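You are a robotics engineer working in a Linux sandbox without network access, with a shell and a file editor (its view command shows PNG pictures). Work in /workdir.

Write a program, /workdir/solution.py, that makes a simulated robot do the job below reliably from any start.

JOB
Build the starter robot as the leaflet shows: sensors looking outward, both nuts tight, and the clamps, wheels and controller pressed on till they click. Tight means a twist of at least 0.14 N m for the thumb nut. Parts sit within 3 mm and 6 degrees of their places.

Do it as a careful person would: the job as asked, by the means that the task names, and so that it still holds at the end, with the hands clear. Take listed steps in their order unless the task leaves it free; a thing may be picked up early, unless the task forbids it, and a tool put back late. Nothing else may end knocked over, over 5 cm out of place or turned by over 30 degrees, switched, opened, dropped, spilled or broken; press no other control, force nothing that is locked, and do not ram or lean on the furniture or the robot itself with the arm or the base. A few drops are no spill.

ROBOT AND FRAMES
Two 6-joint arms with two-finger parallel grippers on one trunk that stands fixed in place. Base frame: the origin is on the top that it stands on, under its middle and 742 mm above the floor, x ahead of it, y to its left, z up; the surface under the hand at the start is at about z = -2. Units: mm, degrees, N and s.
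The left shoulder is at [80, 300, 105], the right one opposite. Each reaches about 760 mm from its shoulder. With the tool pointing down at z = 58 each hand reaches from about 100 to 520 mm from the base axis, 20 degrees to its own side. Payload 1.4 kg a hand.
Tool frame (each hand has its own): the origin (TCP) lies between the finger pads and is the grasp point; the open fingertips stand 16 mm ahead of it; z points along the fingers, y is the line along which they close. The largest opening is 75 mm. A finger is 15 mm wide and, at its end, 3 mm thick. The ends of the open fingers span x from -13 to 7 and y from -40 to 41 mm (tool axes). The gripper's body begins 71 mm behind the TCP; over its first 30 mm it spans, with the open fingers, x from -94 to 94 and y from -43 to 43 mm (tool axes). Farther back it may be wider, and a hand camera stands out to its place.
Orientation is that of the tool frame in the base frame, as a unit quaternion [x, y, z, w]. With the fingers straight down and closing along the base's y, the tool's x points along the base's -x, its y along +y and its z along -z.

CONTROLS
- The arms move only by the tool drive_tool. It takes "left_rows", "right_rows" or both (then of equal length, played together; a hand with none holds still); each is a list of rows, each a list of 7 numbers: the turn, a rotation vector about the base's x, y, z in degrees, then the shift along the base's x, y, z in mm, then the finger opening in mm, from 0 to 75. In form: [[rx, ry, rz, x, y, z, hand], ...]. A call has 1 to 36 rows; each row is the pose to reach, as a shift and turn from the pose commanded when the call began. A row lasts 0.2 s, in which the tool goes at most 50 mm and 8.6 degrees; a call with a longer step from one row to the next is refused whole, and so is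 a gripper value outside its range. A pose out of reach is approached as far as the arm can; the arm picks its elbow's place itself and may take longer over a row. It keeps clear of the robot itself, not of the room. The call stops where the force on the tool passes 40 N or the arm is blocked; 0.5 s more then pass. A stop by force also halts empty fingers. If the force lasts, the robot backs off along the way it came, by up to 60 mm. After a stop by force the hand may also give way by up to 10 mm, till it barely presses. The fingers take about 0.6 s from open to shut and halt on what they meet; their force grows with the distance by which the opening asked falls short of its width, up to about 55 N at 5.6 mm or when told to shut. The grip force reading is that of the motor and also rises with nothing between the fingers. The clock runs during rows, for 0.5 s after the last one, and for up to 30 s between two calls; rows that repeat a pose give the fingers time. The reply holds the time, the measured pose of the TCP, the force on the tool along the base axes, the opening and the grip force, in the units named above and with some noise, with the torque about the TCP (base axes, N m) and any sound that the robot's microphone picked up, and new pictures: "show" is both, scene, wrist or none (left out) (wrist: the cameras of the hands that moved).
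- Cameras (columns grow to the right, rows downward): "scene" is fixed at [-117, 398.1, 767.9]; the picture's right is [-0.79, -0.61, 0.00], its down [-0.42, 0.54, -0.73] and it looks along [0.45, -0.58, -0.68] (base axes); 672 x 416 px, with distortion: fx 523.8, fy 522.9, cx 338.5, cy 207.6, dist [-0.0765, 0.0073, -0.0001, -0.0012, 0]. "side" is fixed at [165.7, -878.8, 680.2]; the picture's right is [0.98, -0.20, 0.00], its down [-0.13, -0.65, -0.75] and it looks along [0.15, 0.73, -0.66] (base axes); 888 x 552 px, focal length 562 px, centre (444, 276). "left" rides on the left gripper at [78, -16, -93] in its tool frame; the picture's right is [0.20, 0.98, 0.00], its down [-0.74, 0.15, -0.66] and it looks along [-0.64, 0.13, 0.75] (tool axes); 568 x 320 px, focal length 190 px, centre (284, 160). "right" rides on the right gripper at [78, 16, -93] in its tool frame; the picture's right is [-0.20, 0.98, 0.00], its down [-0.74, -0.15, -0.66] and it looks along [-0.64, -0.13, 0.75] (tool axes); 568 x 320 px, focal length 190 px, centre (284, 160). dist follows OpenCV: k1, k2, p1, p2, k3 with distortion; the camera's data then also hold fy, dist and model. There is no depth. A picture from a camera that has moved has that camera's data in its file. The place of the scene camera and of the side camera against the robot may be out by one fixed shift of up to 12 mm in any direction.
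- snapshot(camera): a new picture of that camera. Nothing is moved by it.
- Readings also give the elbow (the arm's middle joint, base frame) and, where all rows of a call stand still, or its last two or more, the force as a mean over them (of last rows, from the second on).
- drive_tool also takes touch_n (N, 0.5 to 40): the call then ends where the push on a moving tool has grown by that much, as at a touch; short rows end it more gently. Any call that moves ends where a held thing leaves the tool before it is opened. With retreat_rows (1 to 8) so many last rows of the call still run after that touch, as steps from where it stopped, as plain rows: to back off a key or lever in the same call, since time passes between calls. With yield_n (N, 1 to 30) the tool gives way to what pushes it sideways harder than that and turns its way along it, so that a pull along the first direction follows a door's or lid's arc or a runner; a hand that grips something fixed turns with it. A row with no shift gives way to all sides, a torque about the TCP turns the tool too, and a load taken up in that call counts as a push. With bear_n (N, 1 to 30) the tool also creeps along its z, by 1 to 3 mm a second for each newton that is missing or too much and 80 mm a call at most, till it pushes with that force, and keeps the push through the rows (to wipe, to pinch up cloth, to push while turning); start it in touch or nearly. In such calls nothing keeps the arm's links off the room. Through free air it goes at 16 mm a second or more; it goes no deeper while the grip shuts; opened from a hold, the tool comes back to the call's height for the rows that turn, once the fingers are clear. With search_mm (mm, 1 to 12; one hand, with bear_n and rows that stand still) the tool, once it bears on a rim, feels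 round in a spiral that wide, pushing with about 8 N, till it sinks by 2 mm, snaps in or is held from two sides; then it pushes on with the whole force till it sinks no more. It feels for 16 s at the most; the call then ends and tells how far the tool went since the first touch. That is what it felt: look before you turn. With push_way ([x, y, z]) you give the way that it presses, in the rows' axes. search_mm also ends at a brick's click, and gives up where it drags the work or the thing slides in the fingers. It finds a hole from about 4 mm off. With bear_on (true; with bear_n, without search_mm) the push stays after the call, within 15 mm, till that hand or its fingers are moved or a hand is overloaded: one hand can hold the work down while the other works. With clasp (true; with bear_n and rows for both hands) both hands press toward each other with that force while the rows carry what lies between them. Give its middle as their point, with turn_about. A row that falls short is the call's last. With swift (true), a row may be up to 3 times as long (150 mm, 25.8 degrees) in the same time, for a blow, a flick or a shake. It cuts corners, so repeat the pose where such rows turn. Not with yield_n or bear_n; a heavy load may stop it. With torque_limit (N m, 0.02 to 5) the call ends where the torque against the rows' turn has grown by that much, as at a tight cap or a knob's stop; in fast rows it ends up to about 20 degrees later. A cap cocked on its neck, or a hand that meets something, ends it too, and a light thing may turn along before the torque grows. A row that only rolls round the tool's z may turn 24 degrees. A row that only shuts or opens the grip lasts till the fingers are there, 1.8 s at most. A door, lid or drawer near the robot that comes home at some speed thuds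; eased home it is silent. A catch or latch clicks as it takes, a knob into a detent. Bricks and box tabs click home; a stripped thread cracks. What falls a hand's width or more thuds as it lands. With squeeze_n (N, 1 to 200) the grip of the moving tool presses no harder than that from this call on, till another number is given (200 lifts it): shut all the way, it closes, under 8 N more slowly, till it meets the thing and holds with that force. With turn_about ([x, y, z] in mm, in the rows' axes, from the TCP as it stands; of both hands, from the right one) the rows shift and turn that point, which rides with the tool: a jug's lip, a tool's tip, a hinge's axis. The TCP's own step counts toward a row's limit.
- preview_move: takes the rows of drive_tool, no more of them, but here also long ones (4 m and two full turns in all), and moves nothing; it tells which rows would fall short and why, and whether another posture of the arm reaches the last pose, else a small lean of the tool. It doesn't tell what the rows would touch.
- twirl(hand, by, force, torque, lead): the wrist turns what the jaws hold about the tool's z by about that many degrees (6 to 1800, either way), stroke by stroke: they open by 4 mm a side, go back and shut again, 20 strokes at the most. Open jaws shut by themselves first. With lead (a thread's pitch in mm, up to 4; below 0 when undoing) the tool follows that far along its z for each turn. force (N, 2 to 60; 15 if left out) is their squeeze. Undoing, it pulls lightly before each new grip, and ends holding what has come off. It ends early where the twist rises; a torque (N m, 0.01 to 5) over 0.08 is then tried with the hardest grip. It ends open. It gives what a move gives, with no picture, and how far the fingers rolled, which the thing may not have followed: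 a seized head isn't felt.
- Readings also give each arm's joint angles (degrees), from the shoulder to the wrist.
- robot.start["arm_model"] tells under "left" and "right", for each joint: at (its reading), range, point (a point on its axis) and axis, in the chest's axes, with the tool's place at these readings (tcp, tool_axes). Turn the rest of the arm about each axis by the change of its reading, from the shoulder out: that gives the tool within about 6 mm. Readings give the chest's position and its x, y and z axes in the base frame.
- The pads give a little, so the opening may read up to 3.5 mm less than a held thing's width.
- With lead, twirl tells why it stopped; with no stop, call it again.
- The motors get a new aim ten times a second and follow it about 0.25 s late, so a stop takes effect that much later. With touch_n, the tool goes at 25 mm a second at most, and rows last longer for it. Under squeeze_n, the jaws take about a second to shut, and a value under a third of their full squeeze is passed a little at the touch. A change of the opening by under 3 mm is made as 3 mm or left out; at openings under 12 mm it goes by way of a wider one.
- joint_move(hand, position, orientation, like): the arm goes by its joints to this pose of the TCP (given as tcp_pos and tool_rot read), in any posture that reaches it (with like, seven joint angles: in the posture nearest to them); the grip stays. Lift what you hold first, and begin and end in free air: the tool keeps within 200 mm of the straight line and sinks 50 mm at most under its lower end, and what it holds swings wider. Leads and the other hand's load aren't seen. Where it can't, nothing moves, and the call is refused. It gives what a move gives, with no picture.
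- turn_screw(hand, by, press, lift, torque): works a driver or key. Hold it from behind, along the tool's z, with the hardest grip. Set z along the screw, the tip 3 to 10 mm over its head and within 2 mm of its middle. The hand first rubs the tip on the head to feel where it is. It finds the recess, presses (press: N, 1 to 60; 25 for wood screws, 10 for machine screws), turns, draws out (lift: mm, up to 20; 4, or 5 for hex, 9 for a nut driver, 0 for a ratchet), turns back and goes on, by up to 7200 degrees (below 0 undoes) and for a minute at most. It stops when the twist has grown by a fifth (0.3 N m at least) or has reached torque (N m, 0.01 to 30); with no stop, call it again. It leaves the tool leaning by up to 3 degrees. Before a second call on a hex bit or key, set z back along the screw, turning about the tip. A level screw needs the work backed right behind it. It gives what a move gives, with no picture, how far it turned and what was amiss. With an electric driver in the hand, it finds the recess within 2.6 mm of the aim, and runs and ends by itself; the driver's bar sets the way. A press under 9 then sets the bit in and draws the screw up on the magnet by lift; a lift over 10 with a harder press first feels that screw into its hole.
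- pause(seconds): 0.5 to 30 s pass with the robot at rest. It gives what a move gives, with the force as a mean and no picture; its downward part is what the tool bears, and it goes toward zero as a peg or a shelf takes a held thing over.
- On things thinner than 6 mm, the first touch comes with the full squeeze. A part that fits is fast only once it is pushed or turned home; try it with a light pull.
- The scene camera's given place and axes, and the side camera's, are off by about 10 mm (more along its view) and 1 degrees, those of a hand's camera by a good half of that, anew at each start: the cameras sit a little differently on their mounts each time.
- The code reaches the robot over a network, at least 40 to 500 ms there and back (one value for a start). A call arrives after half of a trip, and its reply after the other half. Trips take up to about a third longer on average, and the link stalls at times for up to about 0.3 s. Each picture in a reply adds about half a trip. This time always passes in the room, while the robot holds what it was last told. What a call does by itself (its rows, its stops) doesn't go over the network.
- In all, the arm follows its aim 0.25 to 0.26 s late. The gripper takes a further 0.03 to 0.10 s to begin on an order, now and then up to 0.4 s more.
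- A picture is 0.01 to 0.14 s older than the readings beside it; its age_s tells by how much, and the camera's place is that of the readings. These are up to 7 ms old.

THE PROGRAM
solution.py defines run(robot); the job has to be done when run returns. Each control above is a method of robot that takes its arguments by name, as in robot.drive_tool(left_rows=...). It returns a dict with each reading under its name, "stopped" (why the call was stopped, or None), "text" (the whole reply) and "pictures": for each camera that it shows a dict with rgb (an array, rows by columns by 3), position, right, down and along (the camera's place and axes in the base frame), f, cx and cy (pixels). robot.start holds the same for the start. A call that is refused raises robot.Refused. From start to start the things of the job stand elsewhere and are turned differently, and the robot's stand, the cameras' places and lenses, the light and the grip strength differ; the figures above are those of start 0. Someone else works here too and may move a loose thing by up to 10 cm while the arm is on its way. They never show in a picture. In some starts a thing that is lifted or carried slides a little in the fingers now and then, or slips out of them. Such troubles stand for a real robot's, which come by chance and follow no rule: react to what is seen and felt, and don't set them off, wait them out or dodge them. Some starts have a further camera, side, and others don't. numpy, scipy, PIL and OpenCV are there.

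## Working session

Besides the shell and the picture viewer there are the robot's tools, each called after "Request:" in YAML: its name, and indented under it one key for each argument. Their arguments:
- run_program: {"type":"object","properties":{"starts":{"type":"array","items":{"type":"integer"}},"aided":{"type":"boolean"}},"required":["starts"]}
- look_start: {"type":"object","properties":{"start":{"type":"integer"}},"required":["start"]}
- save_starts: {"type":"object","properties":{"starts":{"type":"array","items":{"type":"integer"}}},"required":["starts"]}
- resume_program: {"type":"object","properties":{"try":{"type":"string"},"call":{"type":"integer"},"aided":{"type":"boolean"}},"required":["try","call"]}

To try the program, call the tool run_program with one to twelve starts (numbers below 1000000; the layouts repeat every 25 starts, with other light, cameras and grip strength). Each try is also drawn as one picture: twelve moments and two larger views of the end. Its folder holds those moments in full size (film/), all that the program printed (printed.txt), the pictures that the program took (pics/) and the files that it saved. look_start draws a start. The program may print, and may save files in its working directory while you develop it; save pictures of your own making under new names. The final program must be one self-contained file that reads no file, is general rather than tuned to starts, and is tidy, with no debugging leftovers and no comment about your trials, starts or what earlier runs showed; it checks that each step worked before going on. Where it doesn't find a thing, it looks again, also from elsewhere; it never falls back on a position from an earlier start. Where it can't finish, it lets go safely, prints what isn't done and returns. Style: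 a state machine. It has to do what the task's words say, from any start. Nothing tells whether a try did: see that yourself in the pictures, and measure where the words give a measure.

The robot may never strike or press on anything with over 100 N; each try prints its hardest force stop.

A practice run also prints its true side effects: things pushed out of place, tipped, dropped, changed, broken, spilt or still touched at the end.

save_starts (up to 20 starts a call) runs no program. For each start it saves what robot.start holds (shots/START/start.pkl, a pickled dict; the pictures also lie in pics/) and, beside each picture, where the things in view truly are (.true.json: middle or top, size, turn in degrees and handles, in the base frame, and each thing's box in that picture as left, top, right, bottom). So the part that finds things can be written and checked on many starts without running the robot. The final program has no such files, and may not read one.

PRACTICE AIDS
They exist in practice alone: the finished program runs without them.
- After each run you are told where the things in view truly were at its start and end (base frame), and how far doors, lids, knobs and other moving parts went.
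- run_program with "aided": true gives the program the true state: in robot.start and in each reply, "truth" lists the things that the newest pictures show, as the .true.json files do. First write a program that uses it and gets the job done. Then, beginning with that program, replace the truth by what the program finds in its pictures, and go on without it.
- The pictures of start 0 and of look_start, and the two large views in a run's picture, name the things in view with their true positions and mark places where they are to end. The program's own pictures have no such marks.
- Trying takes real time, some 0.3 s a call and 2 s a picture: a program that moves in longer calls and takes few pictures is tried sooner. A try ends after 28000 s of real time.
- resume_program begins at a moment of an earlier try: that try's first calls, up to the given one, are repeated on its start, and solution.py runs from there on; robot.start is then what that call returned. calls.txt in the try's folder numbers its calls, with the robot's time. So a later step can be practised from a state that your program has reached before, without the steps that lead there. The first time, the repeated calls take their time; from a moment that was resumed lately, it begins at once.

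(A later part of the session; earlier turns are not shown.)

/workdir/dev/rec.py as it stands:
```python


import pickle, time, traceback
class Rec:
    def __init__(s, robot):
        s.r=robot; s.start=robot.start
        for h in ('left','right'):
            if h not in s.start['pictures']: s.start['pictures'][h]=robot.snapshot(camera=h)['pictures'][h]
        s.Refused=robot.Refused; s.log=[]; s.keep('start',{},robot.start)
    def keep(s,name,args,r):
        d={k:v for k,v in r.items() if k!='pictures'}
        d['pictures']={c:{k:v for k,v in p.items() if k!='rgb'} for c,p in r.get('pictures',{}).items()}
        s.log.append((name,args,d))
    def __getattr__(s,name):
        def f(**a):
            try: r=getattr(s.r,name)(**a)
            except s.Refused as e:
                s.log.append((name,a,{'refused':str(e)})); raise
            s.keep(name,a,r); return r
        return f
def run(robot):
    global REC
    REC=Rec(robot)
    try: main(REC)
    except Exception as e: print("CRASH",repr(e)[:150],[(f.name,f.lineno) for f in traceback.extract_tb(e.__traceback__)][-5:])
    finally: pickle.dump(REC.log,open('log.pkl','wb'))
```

```bash
cd /workdir; ls; wc -l src/*.py; cat mk.sh; ls runs | tail -20
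```

```text
ba.py
cl.py
d.py
dev
dp.py
ed.py
exp
f6.py
fing.py
ins.py
late.py
leaf.pkl
leaf50.pkl
lg.py
mk.sh
montage.py
mv.py
off.py
pics
runs
rw.py
shots
shp.py
solution.py
src
st.py
start0
t_a.py
t_arm.py
t_asm.py
t_ba.py
t_ba2.py
t_c1.py
t_cf.py
t_chas.py
t_cl.py
t_ctl.py
t_dbg.py
t_det.py
t_det2.py
t_det3.py
t_dr.py
t_dr2.py
t_dr3.py
t_dr4.py
t_ekf.py
t_ekf2.py
t_ekf3.py
t_far.py
t_fd.py
t_fing.py
t_flip.py
t_geo.py
t_k.py
t_l2.py
t_l3.py
t_leaf.py
t_ll.py
t_map.py
t_meet.py
t_mount.py
t_nut.py
t_p.py
t_plan.py
t_q.py
t_rest.py
t_slide.py
t_sv.py
t_sv2.py
t_tk.py
t_tmp.py
t_tmp2.py
t_tmp3.py
t_v.py
t_v2.py
t_wall.py
tf.py
tl.py
tr.py
tru.py
tt.py
v.py
vf.py
vp.py
vz.py
   161 src/a_geometry.py
   125 src/b_solids.py
    74 src/c_shapes.py
   186 src/d_picture.py
    83 src/e_world.py
   169 src/f_kit.py
   151 src/g_arms.py
   210 src/h_room.py
   136 src/i_eyes.py
    44 src/ia_leaflet.py
   134 src/ia_spotting.py
   242 src/ib_survey.py
   316 src/j_plans.py
   341 src/k_skills.py
   131 src/l_fastening.py
   194 src/m_builder.py
  2697 total
#!/bin/bash
# [RESUME="runs/X/state_N.pkl ..."] ./mk.sh exp/X.py
cd /workdir; cat src/*.py dev/rec.py dev/aid.py "$@" > solution.py
for r in $RESUME; do echo "import base64; STATES.append(pickle.loads(base64.b64decode('$(base64 -w0 $r)')))" >> solution.py; done
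python3 -c "import solution"
045_start21
045_start23
045_start3
045_start5
046_start14
046_start25
046_start27
046_start29
046_start31
046_start32
046_start33
046_start38
046_start44
046_start45
046_start47
046_start49
047_start14
047_start24
047_start49
047_start9
```

```bash
cd /workdir; cat src/m_builder.py
```

```text
# ------------------------------------------------------------------ the state machine

PARTS = [kind for kind in KINDS.values() if kind.pinches]
PATIENCE, MOST_DRAGS = 8, 10
MISHAPS = (Trouble, ArithmeticError, LookupError, ValueError)


class Builder(Fastener):
    """Each state is a method that does one step and gives the next state."""

    def __init__(self, robot):
        super().__init__(robot)
        self.part = self.taking = self.putting = self.trouble = None

    def build(self, state):
        while state:
            try:
                state = state()
            except MISHAPS as trouble:
                log("TROUBLE", repr(trouble), where(trouble))
                self.trouble = trouble
                if isinstance(trouble, Awkward) and self.slides < 3:
                    state = self.shift_chassis
                elif isinstance(trouble, Unhandy) and self.drags < MOST_DRAGS:
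                    state = self.draw_near
                else:
                    self.setbacks += 1
                    state = self.recover if self.setbacks < PATIENCE else self.finish

    def open_seats(self):
        """The empty seats of the leaflet's first step that is not done."""
        empty = [seat for seat in SEATS if not any(thing.seat is seat for thing in self.fitted)]
        return [seat for seat in empty if seat.kind is empty[0].kind]

    def orient(self):
        self.locate_leaflet()
        for arm in self.arms:
            with contextlib.suppress(Trouble):
                self.leave_leaflet(arm)
        self.survey(PARTS, 36)
        self.refine_leaflet(0)
        return self.choose

    def choose(self):
        log("", save(self))
        seats = self.open_seats()
        if any(thing not in self.things for thing in self.fitted) or not self.all_of(KINDS["chassis"]):
            return self.seek_chassis
        if not all(thing.home for thing in self.fitted):
            return self.fasten
        if not seats:
            return self.finish
        if all(thing.seat for thing in self.all_of(seats[0].kind)):
            return self.seek_part
        if self.setbacks in (2, 4, 6) and self.trouble or any(arm.held and arm.held.kind is not seats[0].kind for arm in self.arms):
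            return self.put_aside
        self.part, self.taking, self.putting = self.plan(seats)
        return self.deliver if self.holder(self.part) else self.take

    def seek_chassis(self):
        self.survey([KINDS["chassis"]], 25)
        if self.lacking([KINDS["chassis"]]):
            raise Trouble("the chassis was not found")
        for thing in self.fitted:
            thing.place = self.chassis.place
        self.things += self.fitted
        return self.choose

    def seek_part(self):
        kind = self.open_seats()[0].kind
        for looks in (6, 25):
            self.survey([kind], looks, lambda: self.at_hand(kind))
            self.upset |= set(self.lacking([kind]))
        if all(thing.seat for thing in self.all_of(kind)):
            raise Trouble(f"no {kind.name} was found")
        return self.choose

    def take(self):
        self.pick(self.part, self.taking)
        return self.deliver

    def deliver(self):
        if self.putting.station.seat:
            self.fit(self.part, self.putting)
            return self.tick_off if self.part.home else self.choose
        self.set_down(self.part, self.putting)
        self.stops += 1
        if self.stops > 4:
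            raise Trouble(f"the {self.part.kind.name} does not come to lie right")
        return self.choose

    def tick_off(self):
        """A part is home, so the next one gets the full patience."""
        self.setbacks = self.slides = self.drags = self.stops = 0
        for arm in self.arms:
            arm.bumps = arm.bumps[-2:]
        return self.choose

    def put_aside(self):
        """Empties the hands, so that a part can be taken afresh."""
        self.trouble = None
        for arm in self.arms:
            if arm.held:
                self.set_down(arm.held, self.plan_rest(arm))
        return self.choose

    def shift_chassis(self):
        self.slides += 1
        self.lift_hands()
        self.slide(*self.plan_slide())
        return self.choose

    def draw_near(self):
        """Draws a part that no hand can take to a better place, or first takes away a part that lies next to it."""
        thing, self.drags = self.trouble.thing, self.drags + 1
        gaps = {other: length(self.middle(other) - self.middle(thing)) for other in self.things if self.loose(other) and other.kind in PARTS[1:]}
        neighbours = [other for other in sorted(gaps, key=gaps.get) if 0 < gaps[other] < 160]
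        for boldness in (0, 12, 18, 24, 30):
            if way := self.plan_drag(thing, self.bold_obstacles(thing, boldness)):
                log("drag", thing.kind.name, self.middle(thing), boldness, way[0].gap, way[0].tool[:3, 2], round(way[0].station.pose[2, 3] - self.world.table))
                (self.rake if way[0].station.kind is RAKE else self.drag)(thing, *way)
                return self.choose
            for other in neighbours:
                if stance := best_stance([Station(self, other.kind, self.pose(other), self.bold_obstacles(other, boldness / 2))]):
                    log("clear", other.kind.name)
                    self.pick(other, stance)
                    return self.put_aside
        self.drags = MOST_DRAGS
        raise Trouble(f"the {thing.kind.name} is out of reach")

    def fasten(self):
        part = self.part = next(thing for thing in self.fitted if not thing.home)
        if part.tries > (1 if part.proud > part.seat.snug + 1.5 else 3 if part.seat.hold else 2):
            return self.take_out
        ways = {"motor": self.press_on, "clamp": self.press_on, "wheel": self.squeeze_on, "nut": self.screw_down, "controller": self.press_on}
        ways.get(part.kind.name, self.press_again)(part)
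        if not part.home:
            raise Trouble(f"the {part.kind.name} is not fast")
        return self.tick_off

    def take_out(self):
        """Takes a part that has missed its seat off the chassis again."""
        part, stance = self.part, self.stance_at(self.part.kind, self.pose(self.part), self.part)
        self.fitted.remove(part)
        part.seat, part.place = None, self.world.new_place()
        self.world.put(part.place, self.pose(self.chassis), 2)
        self.pick(part, stance)
        return self.choose

    def recover(self):
        """Forgets what was lost and takes the hands up out of the work."""
        if isinstance(self.trouble, Lost):
            thing, arm = self.trouble.thing, self.holder(self.trouble.thing)
            if not arm or arm.gap < 6:
                self.forget(thing)
            if arm and arm.gap < 6:
                arm.held, self.drops = None, self.drops + 1
                self.setbacks = min(self.setbacks, max(self.drops - 4, 0))
                self.upset.add(thing.kind)
            if thing.seat:
                self.fitted.remove(thing)
                self.upset.add(thing.kind)
        self.lift_hands()
        return self.choose

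    def lift_hands(self):
        for arm in sorted(self.arms, key=lambda arm: arm.busy):
            if arm.tool[2, 3] < self.world.table + 85:
                arm.command, arm.busy = None, False
                arm.move(shift(z=10) @ arm.tool @ shift(z=arm.tool[2, 3] - self.world.table - 85), 8)

    def finish(self):
        """Puts down what is held, takes the hands clear of the work and tells what isn't done."""
        trouble = self.trouble
        for step in (self.lift_hands, self.put_aside, *(functools.partial(step, arm) for step in (self.let_go, self.stand_back) for arm in self.arms)):
            with contextlib.suppress(*MISHAPS):
                step()
        left = [seat.kind.name for seat in SEATS if not any(thing.seat is seat and thing.home for thing in self.fitted)]
        print(f"Stopped because {trouble}. Not done: {', '.join(left)}." if left else "The starter robot is built.")

    def let_go(self, arm):
        """Lowers what an arm still holds till it touches something, and leaves it there."""
        if arm.held:
            arm.move(shift(z=-self.height(arm.held)) @ arm.tool, 4, touch_n=5)
            self.release(arm, arm.gap + 1)
            self.withdraw(arm)

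    def stand_back(self, arm):
        self.make_way(arm, self.middle(self.chassis)[None] + [(0, 0, 0), (0, 0, 100)])


def run(robot):
    builder = Builder(robot)
    builder.build(builder.orient)
```

```bash
cd /workdir; cat exp/b2.py exp/lim.py /tmp/lim2.py; cat dev/rec.py dev/aid.py; ls runs | grep -E '^04[0-9]' | tr '\n' ' '; df -h /workdir | tail -1
```

```text
def main(robot):
    w=Builder(robot)
    c=[t['centre'][:2] for t in robot.start.get('truth',[]) if 'chassis' in t['name']]
    if c and any(length(np.subtract(c[0],p))<3 for p in globals().get('LATE',[])):
        SEATS[:]=[s for s in SEATS if s.kind.name not in ('motor','clamp','wheel','sensor')]
    w.build(w.choose if resume(w) else w.orient)
    print('home',sum(t.home for t in w.fitted),'of',len(SEATS),'calls',N())
_choose=Builder.choose
def choose(s): return _choose(s) if N()<LIMIT else save(s)
Builder.choose=choose
LIMIT=120
LIMIT=2000


import pickle, time, traceback
class Rec:
    def __init__(s, robot):
        s.r=robot; s.start=robot.start
        for h in ('left','right'):
            if h not in s.start['pictures']: s.start['pictures'][h]=robot.snapshot(camera=h)['pictures'][h]
        s.Refused=robot.Refused; s.log=[]; s.keep('start',{},robot.start)
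    def keep(s,name,args,r):
        d={k:v for k,v in r.items() if k!='pictures'}
        d['pictures']={c:{k:v for k,v in p.items() if k!='rgb'} for c,p in r.get('pictures',{}).items()}
        s.log.append((name,args,d))
    def __getattr__(s,name):
        def f(**a):
            try: r=getattr(s.r,name)(**a)
            except s.Refused as e:
                s.log.append((name,a,{'refused':str(e)})); raise
            s.keep(name,a,r); return r
        return f
def run(robot):
    global REC
    REC=Rec(robot)
    try: main(REC)
    except Exception as e: print("CRASH",repr(e)[:150],[(f.name,f.lineno) for f in traceback.extract_tb(e.__traceback__)][-5:])
    finally: pickle.dump(REC.log,open('log.pkl','wb'))
np.set_printoptions(precision=1,suppress=True,linewidth=200)
TRUE={'robot chassis':('chassis',0),'motor clamp':('clamp',180),'wall sensor':('sensor',0),'drive wheel':('wheel',197),'spacer':('spacer',0),'thumb nut':('nut',0),'yellow battery':('battery',0),'deck board':('deck',0),'square motor':('motor',0)}
def note(**k): REC.log[-1][2].setdefault('notes',{}).update(k)
def N(): return len(REC.log)-1
_look=Watcher.look
def look(self,arm,reply,*wanted,**k):
    s=_look(self,arm,reply,*wanted,**k)
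    note(**{'look':(arm.hand,arm.gap,arm.mount,[(t.kind.name,inv(arm.camera)@self.pose(t),s.get(t)) for t in self.things])})
    return s
Watcher.look=look
def from_truth(w,robot):
    for t in robot.start['truth']:
        if t['name'] in TRUE:
            n,y=TRUE[t['name']]; k=KINDS[n]
            th=w.add(k,SAME,shift(*t['centre'][:2])@turn(z=t['yaw']+y)@shift(*-k.solid.middle[:2]),(1,1,12 if n=='wheel' else 2))
            if n=='chassis': w.chassis=th
    for arm in w.arms:
        w.find_mount(arm,[(Picture(robot.start['pictures'][arm.hand]),arm.gap,arm.camera[2,:3])])
def extra(reply):
    return ' | '.join(l for l in reply['text'].split('\n') if not re.match(r'clock|left_|right_|chest|\w+ joints allow|truth|pictures|stops so far',l))[:260]
NAMES={k:v[0] for k,v in TRUE.items()}
_scan=Surveyor.scan
def scan(self,arm,reply):
    _scan(self,arm,reply)
    note(**{'look':(arm.hand,arm.gap,arm.mount,[(t.kind.name,inv(arm.camera)@self.pose(t),None) for t in self.things])})
Surveyor.scan=scan
def report(w):
    T=[e[2]['truth'] for e in REC.log if 'truth' in e[2]]; out=[]
    for t in (T[-1] if T else []):
        if t['name'] not in NAMES: continue
        e=min([(length(w.middle(th)[:2]-t['centre'][:2])) for th in w.all_of(KINDS[NAMES[t['name']]])],default=999)
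        out.append(f"{e:.0f}" if e<12 else f"{NAMES[t['name']]}{t['centre'][:2]}:{e:.0f}")
    print('err',*out,'| lack',[k.name for k in w.lacking([k for k in KINDS.values() if k.colours])],'unsure',[(t.kind.name,w.middle(t)[:2].round().tolist()) for t in w.things if w.loose(t) and not t.sure],'table',round(w.world.table,1))


LOG=open('dbg.txt','w') if __name__!='solution' and 'newlog' not in globals() else None
def log(*a):
    if a[0]: print(N(),*a,file=LOG,flush=True)
def tilts(sts): return [round(np.arcsin((s.station.pose@s.twin@s.grasp.tool)[2,0])/RAD) for s in sts if hasattr(s.station,'pose')]
_take=Room.take_in
def take_in(self,reply):
    if N() and extra(reply): log('   >',extra(reply))
    return _take(self,reply)
Room.take_in=take_in
def snapshot(w):
    idx=lambda x,xs:next((i for i,y in enumerate(xs) if y is x),None)
    return dict(state=w.world.state,cov=w.world.cov,unseen=w.unseen,upset=[k.name for k in w.upset],
      things=[(t.kind.name,t.place,t.offset,idx(t.offset,t.kind.rests),idx(t.seat,SEATS),t.belief,t.lead,t.home,t in w.things,idx(w.holder(t),w.arms),t.screwed) for t in w.things+[f for f in w.fitted if f not in w.things]],
      arms=[(a.mount,a.command,a.opening,a.first_hold,a.held and idx(a.grasp,a.held.kind.grasps)) for a in w.arms])
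def save(w):
    pickle.dump(snapshot(w),open(f'state_{N()}.pkl','wb')); note(world=(w.world.state,None,[(t.kind.name,t.place,t.offset) for t in w.things]))
def restore(w,s):
    w.world.state,w.world.cov,w.unseen,w.upset=s['state'],s['cov'],s['unseen'],{KINDS[k] for k in s['upset']}
    w.things=[]
    for k,p,o,r,se,b,l,h,known,arm,*more in s['things']:
        t=Thing(KINDS[k],p,o if r is None else KINDS[k].rests[r],None if se is None else SEATS[se],b,l,h,*more)
        if known: w.things.append(t)
        if t.seat: w.fitted.append(t)
        if t.seat and h: t.offset=t.seat.pose
        if arm is not None: w.arms[arm].held=t
    w.leaflet=w.all_of(KINDS['leaflet'])[0]; w.views*=6
    for a,v in zip(w.arms,s['arms']):
        a.mount,a.command,a.opening,a.first_hold,g=v; a.samples*=6
        if a.held: a.grasp=a.held.kind.grasps[g]
STATES=[]
def resume(w):
    if STATES: restore(w,min(STATES,key=lambda s:sum(np.abs(v[1]-a.joints).sum() if v[1] is not None else 5 for v,a in zip(s['arms'],w.arms))))
    return bool(STATES)
def where(e): return [(f.name,f.lineno) for f in traceback.extract_tb(e.__traceback__)][1:5]
def truth(w,thing,stance=None):
    seat=stance.station.seat if stance else thing.seat
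    T=next((e[2]['truth'] for e in REC.log[::-1] if 'truth' in e[2]),[]); c=[t for t in T if t['name']=='robot chassis']
    if not c: return ''
    c=c[0]; C=inv(shift(*c['centre'])@turn(z=c['yaw'])@shift(z=-24.5)); want=carry(seat.pose,seat.kind.solid.middle)
    o=[(carry(C,t['centre'])-want,t['tilt']) for t in T if NAMES.get(t['name'],t['name'].split()[-1])==thing.kind.name or thing.kind.name in t['name']]
    o=min(o,key=lambda e:length(e[0]),default=None)
    return f"T{c['centre']}{c['yaw']:.0f}/{c['tilt']} ".replace('.0','')+(f"{o[0].round().astype(int)}/{o[1]}" if o and length(o[0])<60 else '-')


class Stop(Exception):
    def __init__(s,w,*a): save(w)


040_start0 040_start1 040_start10 040_start12 040_start15 040_start16 040_start2 040_start20 040_start22 040_start5 040_start6 040_start8 041_start6 042_start1 042_start10 042_start16 042_start3 043_start0 043_start13 043_start14 043_start19 043_start2 043_start20 043_start22 043_start24 043_start37 043_start4 043_start6 043_start8 044_start1 044_start3 044_start37 044_start4 044_start5 044_start9 045_start1 045_start10 045_start11 045_start12 045_start15 045_start16 045_start17 045_start18 045_start21 045_start23 045_start3 045_start5 046_start14 046_start25 046_start27 046_start29 046_start31 046_start32 046_start33 046_start38 046_start44 046_start45 046_start47 046_start49 047_start14 047_start24 047_start49 047_start9 /dev/vda        252G   11G   71G  13% /
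```

```bash
cd /workdir; cat src/i_eyes.py
```

```text
# ------------------------------------------------------------------ keeping track of things with the hand cameras

SEEN, WELL_SEEN = 0.3, 0.5
NUDGES = np.array([(0, 0, 0), (2, 2, 2), (7, 7, 5)])
MOUNT_SLIPS = [(0, 0, 0), *itertools.product((-4, 4), (-5, 5), (-9, 9))]
SLIPS = np.array([(0.7, 1.5, 0.8, 0.5, 0.6, 0.5, 1), (0.7, 1.5, 0.8, 2, 0.6, 2, 5), (2, 10, 2, 3, 0.6, 3, 5)])


class Watcher(Room):
    def fit_mount(self, arm, guess):
        """How well the fingers are seen in the arm's first pictures, and how the camera then sits on the hand."""
        usual, pose, firmness = inv(MOUNTS[arm.hand]), inv(guess), 1 / np.array([0.4, 0.4, 0.4, 5, 5, 10]) ** 2
        for reach, blur in ((20, 8), (14, 5), (10, 3), (6, 2), (4, 1), (3, 0.6)):
            matches = [Match(picture, [(fingers(gap), pose), (housing(arm.hand, gap), pose)], 0, up, reach)
                       for picture, gap, up in arm.samples[len(arm.samples) > 2:]]
            for _ in range(4):
                back = restep(inv(pose))
                weight, pull = (np.mean(terms, 0) for terms in zip(*[match.pull(pose, blur) for match in matches]))
                pose = pose @ to_pose(np.linalg.solve(weight + (back.T * firmness) @ back,
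                                                      pull + back.T @ (firmness * to_step(usual @ inv(pose)))))
        return np.mean([match.support(pose)[0] for match in matches]), inv(pose)

    def picture(self, arm, reply):
        """The picture of a hand's camera in a reply; the first few also tell how that camera is mounted."""
        picture = Picture(reply["pictures"][arm.hand])
        if len(arm.samples) < 6:
            arm.samples.append((picture, arm.gap, arm.camera[2, :3]))
            guesses = [arm.mount] + [MOUNTS[arm.hand] @ shift(*slip) for slip in MOUNT_SLIPS] * (len(arm.samples) < 4)
            arm.mount = max((self.fit_mount(arm, guess) for guess in guesses), key=lambda fit: fit[0])[1]
        return picture

    def in_view(self, arm, picture, farthest):
        """The things that the picture should show, the largest first."""
        sizes = {}
        for thing in self.things:
            middle = carry(inv(arm.camera) @ self.pose(thing), thing.kind.solid.middle)
            size = thing.kind.solid.radius / max(middle[2], 1) * picture.f
            if middle[2] > 30 and length(middle) < farthest + thing.kind.solid.radius and picture.holds(picture.project(middle), -size / 2):
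                sizes[thing] = size
        return sorted(sizes, key=sizes.get, reverse=True)

    def scene(self, arm, things):
        view, hand, other = inv(arm.camera), inv(arm.mount), self.other(arm)
        return ([(thing.kind.solid, view @ self.pose(thing)) for thing in things] +
                [(fingers(arm.gap), hand), (housing(arm.hand, arm.gap), hand)] + [(fingers(other.gap), view @ other.tool)] * other.busy)

    def sighting(self, arm, picture, things, thing, doubts, enough=WELL_SEEN):
        """Fits a thing under ever wider doubts till it is well seen; gives the best fit and the index of its doubt."""
        scene, which, best = self.scene(arm, things), things.index(thing), (Sighting(SAME), 0)
        for index, doubt in enumerate(doubts):
            seen = sight(picture, scene, which, arm.camera[2, :3], doubt + shape_doubt(*scene[which]), gloss=0.6)
            if seen.count > 15 and seen.support > 1.15 * best[0].support:
                best = seen, index
            if best[0].support > enough:
                break
        return best

    def track(self, arm, picture, things, thing, nudges):
        """Fits a thing on the table where it is expected, or else as if nudged, and learns from it; gives its support."""
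        slopes = self.world.slopes(arm.hand, arm.joints, thing.place, self.pose(thing))
        doubt, own = slopes @ self.world.cov @ slopes.T, slopes[:, thing.place]
        seen, index = self.sighting(arm, picture, things, thing, [2 * doubt + own * nudge ** 2 @ own.T for nudge in nudges])
        if seen.support > SEEN:
            self.world.loosen(thing.place, nudges[index])
            self.world.learn(slopes, seen.weight, seen.pull)
        return seen.support

    def track_held(self, arm, picture, things, slips):
        """Fits the thing in the fingers, which may have slid, most of all up or down; gives its support."""
        thing, up = arm.held, np.r_[0, 0, 0, arm.tool[2, :3] * (1, 0, 1)]
        thing.offset = arm.first_hold
        ways = restep(shift(z=-PAD) @ thing.offset) @ np.c_[np.eye(6), up]
        doubts = [ways * spread ** 2 @ ways.T for spread in slips]
        seen, index = self.sighting(arm, picture, things, thing, doubts, SEEN)
        if seen.support > SEEN:
            thing.offset = thing.offset @ to_pose(seen.step(thing.kind.solid, doubts[index]))
        return seen.support

    def track_fitted(self, arm, picture, things, thing):
        """Fits a part in its seat, out of which it may stand; gives its support."""
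        way = np.r_[0, 0, 0, thing.seat.way @ thing.offset[:3, :3]]
        doubt = np.diag([1, 1, 1, 0.1, 0.1, 0.1]) + 3 ** 2 * np.outer(way, way)
        seen, _ = self.sighting(arm, picture, things, thing, [doubt])
        if seen.support > SEEN:
            thing.offset = thing.offset @ to_pose(way * (way @ seen.step(thing.kind.solid, doubt)))
        return seen.support

    def spokes_behind(self, picture, scene, index, up):
        """Whether a wheel shows spokes on the side that should have none, or the other way round."""
        pose = scene[index][1]
        side = unit(inv(pose)[:3, 3] - WHEEL.middle)[0]
        hub = picture.project(carry(pose, HUB * (np.sign(side), 1, 1)))
        red = tones(np.maximum(picture.sample(hub[None])[0], 0))[render(scene, picture.rays(hub), up)[0] == index, 1]
        return abs(side) > 0.3 and len(red) > 30 and (np.ptp(np.percentile(red, (30, 92))) > 0.15) != (side > 0)

    def half_turn(self, arm, picture, thing):
        """The half turn by which a close picture shows a part on the table to lie otherwise than was thought, or None."""
        things, kind = self.in_view(arm, picture, 300), thing.kind
        scene, index, up = self.scene(arm, things), things.index(thing), arm.camera[2, :3]
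        pose = scene[index][1]

        def support(half):
            scene[index] = kind.solid, pose @ half
            glossy = kind.solid is NUT and (thing.offset @ half)[2, 2] < -0.9
            doubt = np.diag([0.5, 0.5, 25, 9, 9, 2]) + shape_doubt(*scene[index])
            return sight(picture, scene, index, up, doubt, gloss=0.6).support * (1.5 if glossy else 1)

        if kind.solid is WHEEL:
            return kind.about_turn if self.spokes_behind(picture, scene, index, up) else None
        rivals = [(kind.about_turn, 1.25)] * bool(kind.turned(kind.about_turn) > 90)
        rivals += [(kind.overturn, 1.07)] * bool(kind in self.upset and kind.solid in (NUT, BATTERY) and abs(thing.offset[2, 2]) > 0.9)
        return next((half for half, margin in rivals if support(half) > max(margin * support(SAME), SEEN)), None)

    def turn_about(self, thing, half):
        """Takes it that a part on the table lies turned by this half turn."""
        pose, offset = self.pose(thing) @ half, thing.offset @ half
        thing.offset = min(thing.kind.rests, key=lambda rest: length((offset @ inv(rest))[2] * (20, 20, 20, 1) - (0, 0, 20, 0)))
        self.world.put(thing.place, pose @ inv(thing.offset), 2)

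    def look(self, arm, reply, *wanted, slips=SLIPS):
        """Takes in the picture of a reply; gives the support of each thing that it tried."""
        picture = self.picture(arm, reply)
        things = self.in_view(arm, picture, 300)
        loose = [thing for thing in things if thing.kind.pinches and not thing.seat and not self.holder(thing) and thing not in wanted]
        supports = {thing: self.track_fitted(arm, picture, things, thing) if thing.seat else
                    self.track(arm, picture, things, thing, NUDGES if thing in wanted else NUDGES[:1])
                    for thing in [*wanted, *loose[:3]] if thing in things and not self.holder(thing)}
        for chassis, deck in itertools.product(wanted, things):
            if chassis.kind.solid is CHASSIS and deck.kind.solid is DECK and deck.home:
                nudges = NUDGES[:1] if supports.get(chassis, 0) > SEEN else NUDGES
                supports[chassis] = max(supports.get(chassis, 0), self.track(arm, picture, things, deck, nudges))
        if arm.held in things:
            supports[arm.held] = self.track_held(arm, picture, things, slips)
        return collections.defaultdict(float, supports)
```

```bash
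cd /workdir; echo LIMIT=1900 > /tmp/lim2.py; ./mk.sh exp/b2.py exp/lim.py /tmp/lim2.py; wc solution.py
```

```text
  2818  18372 156306 solution.py
```

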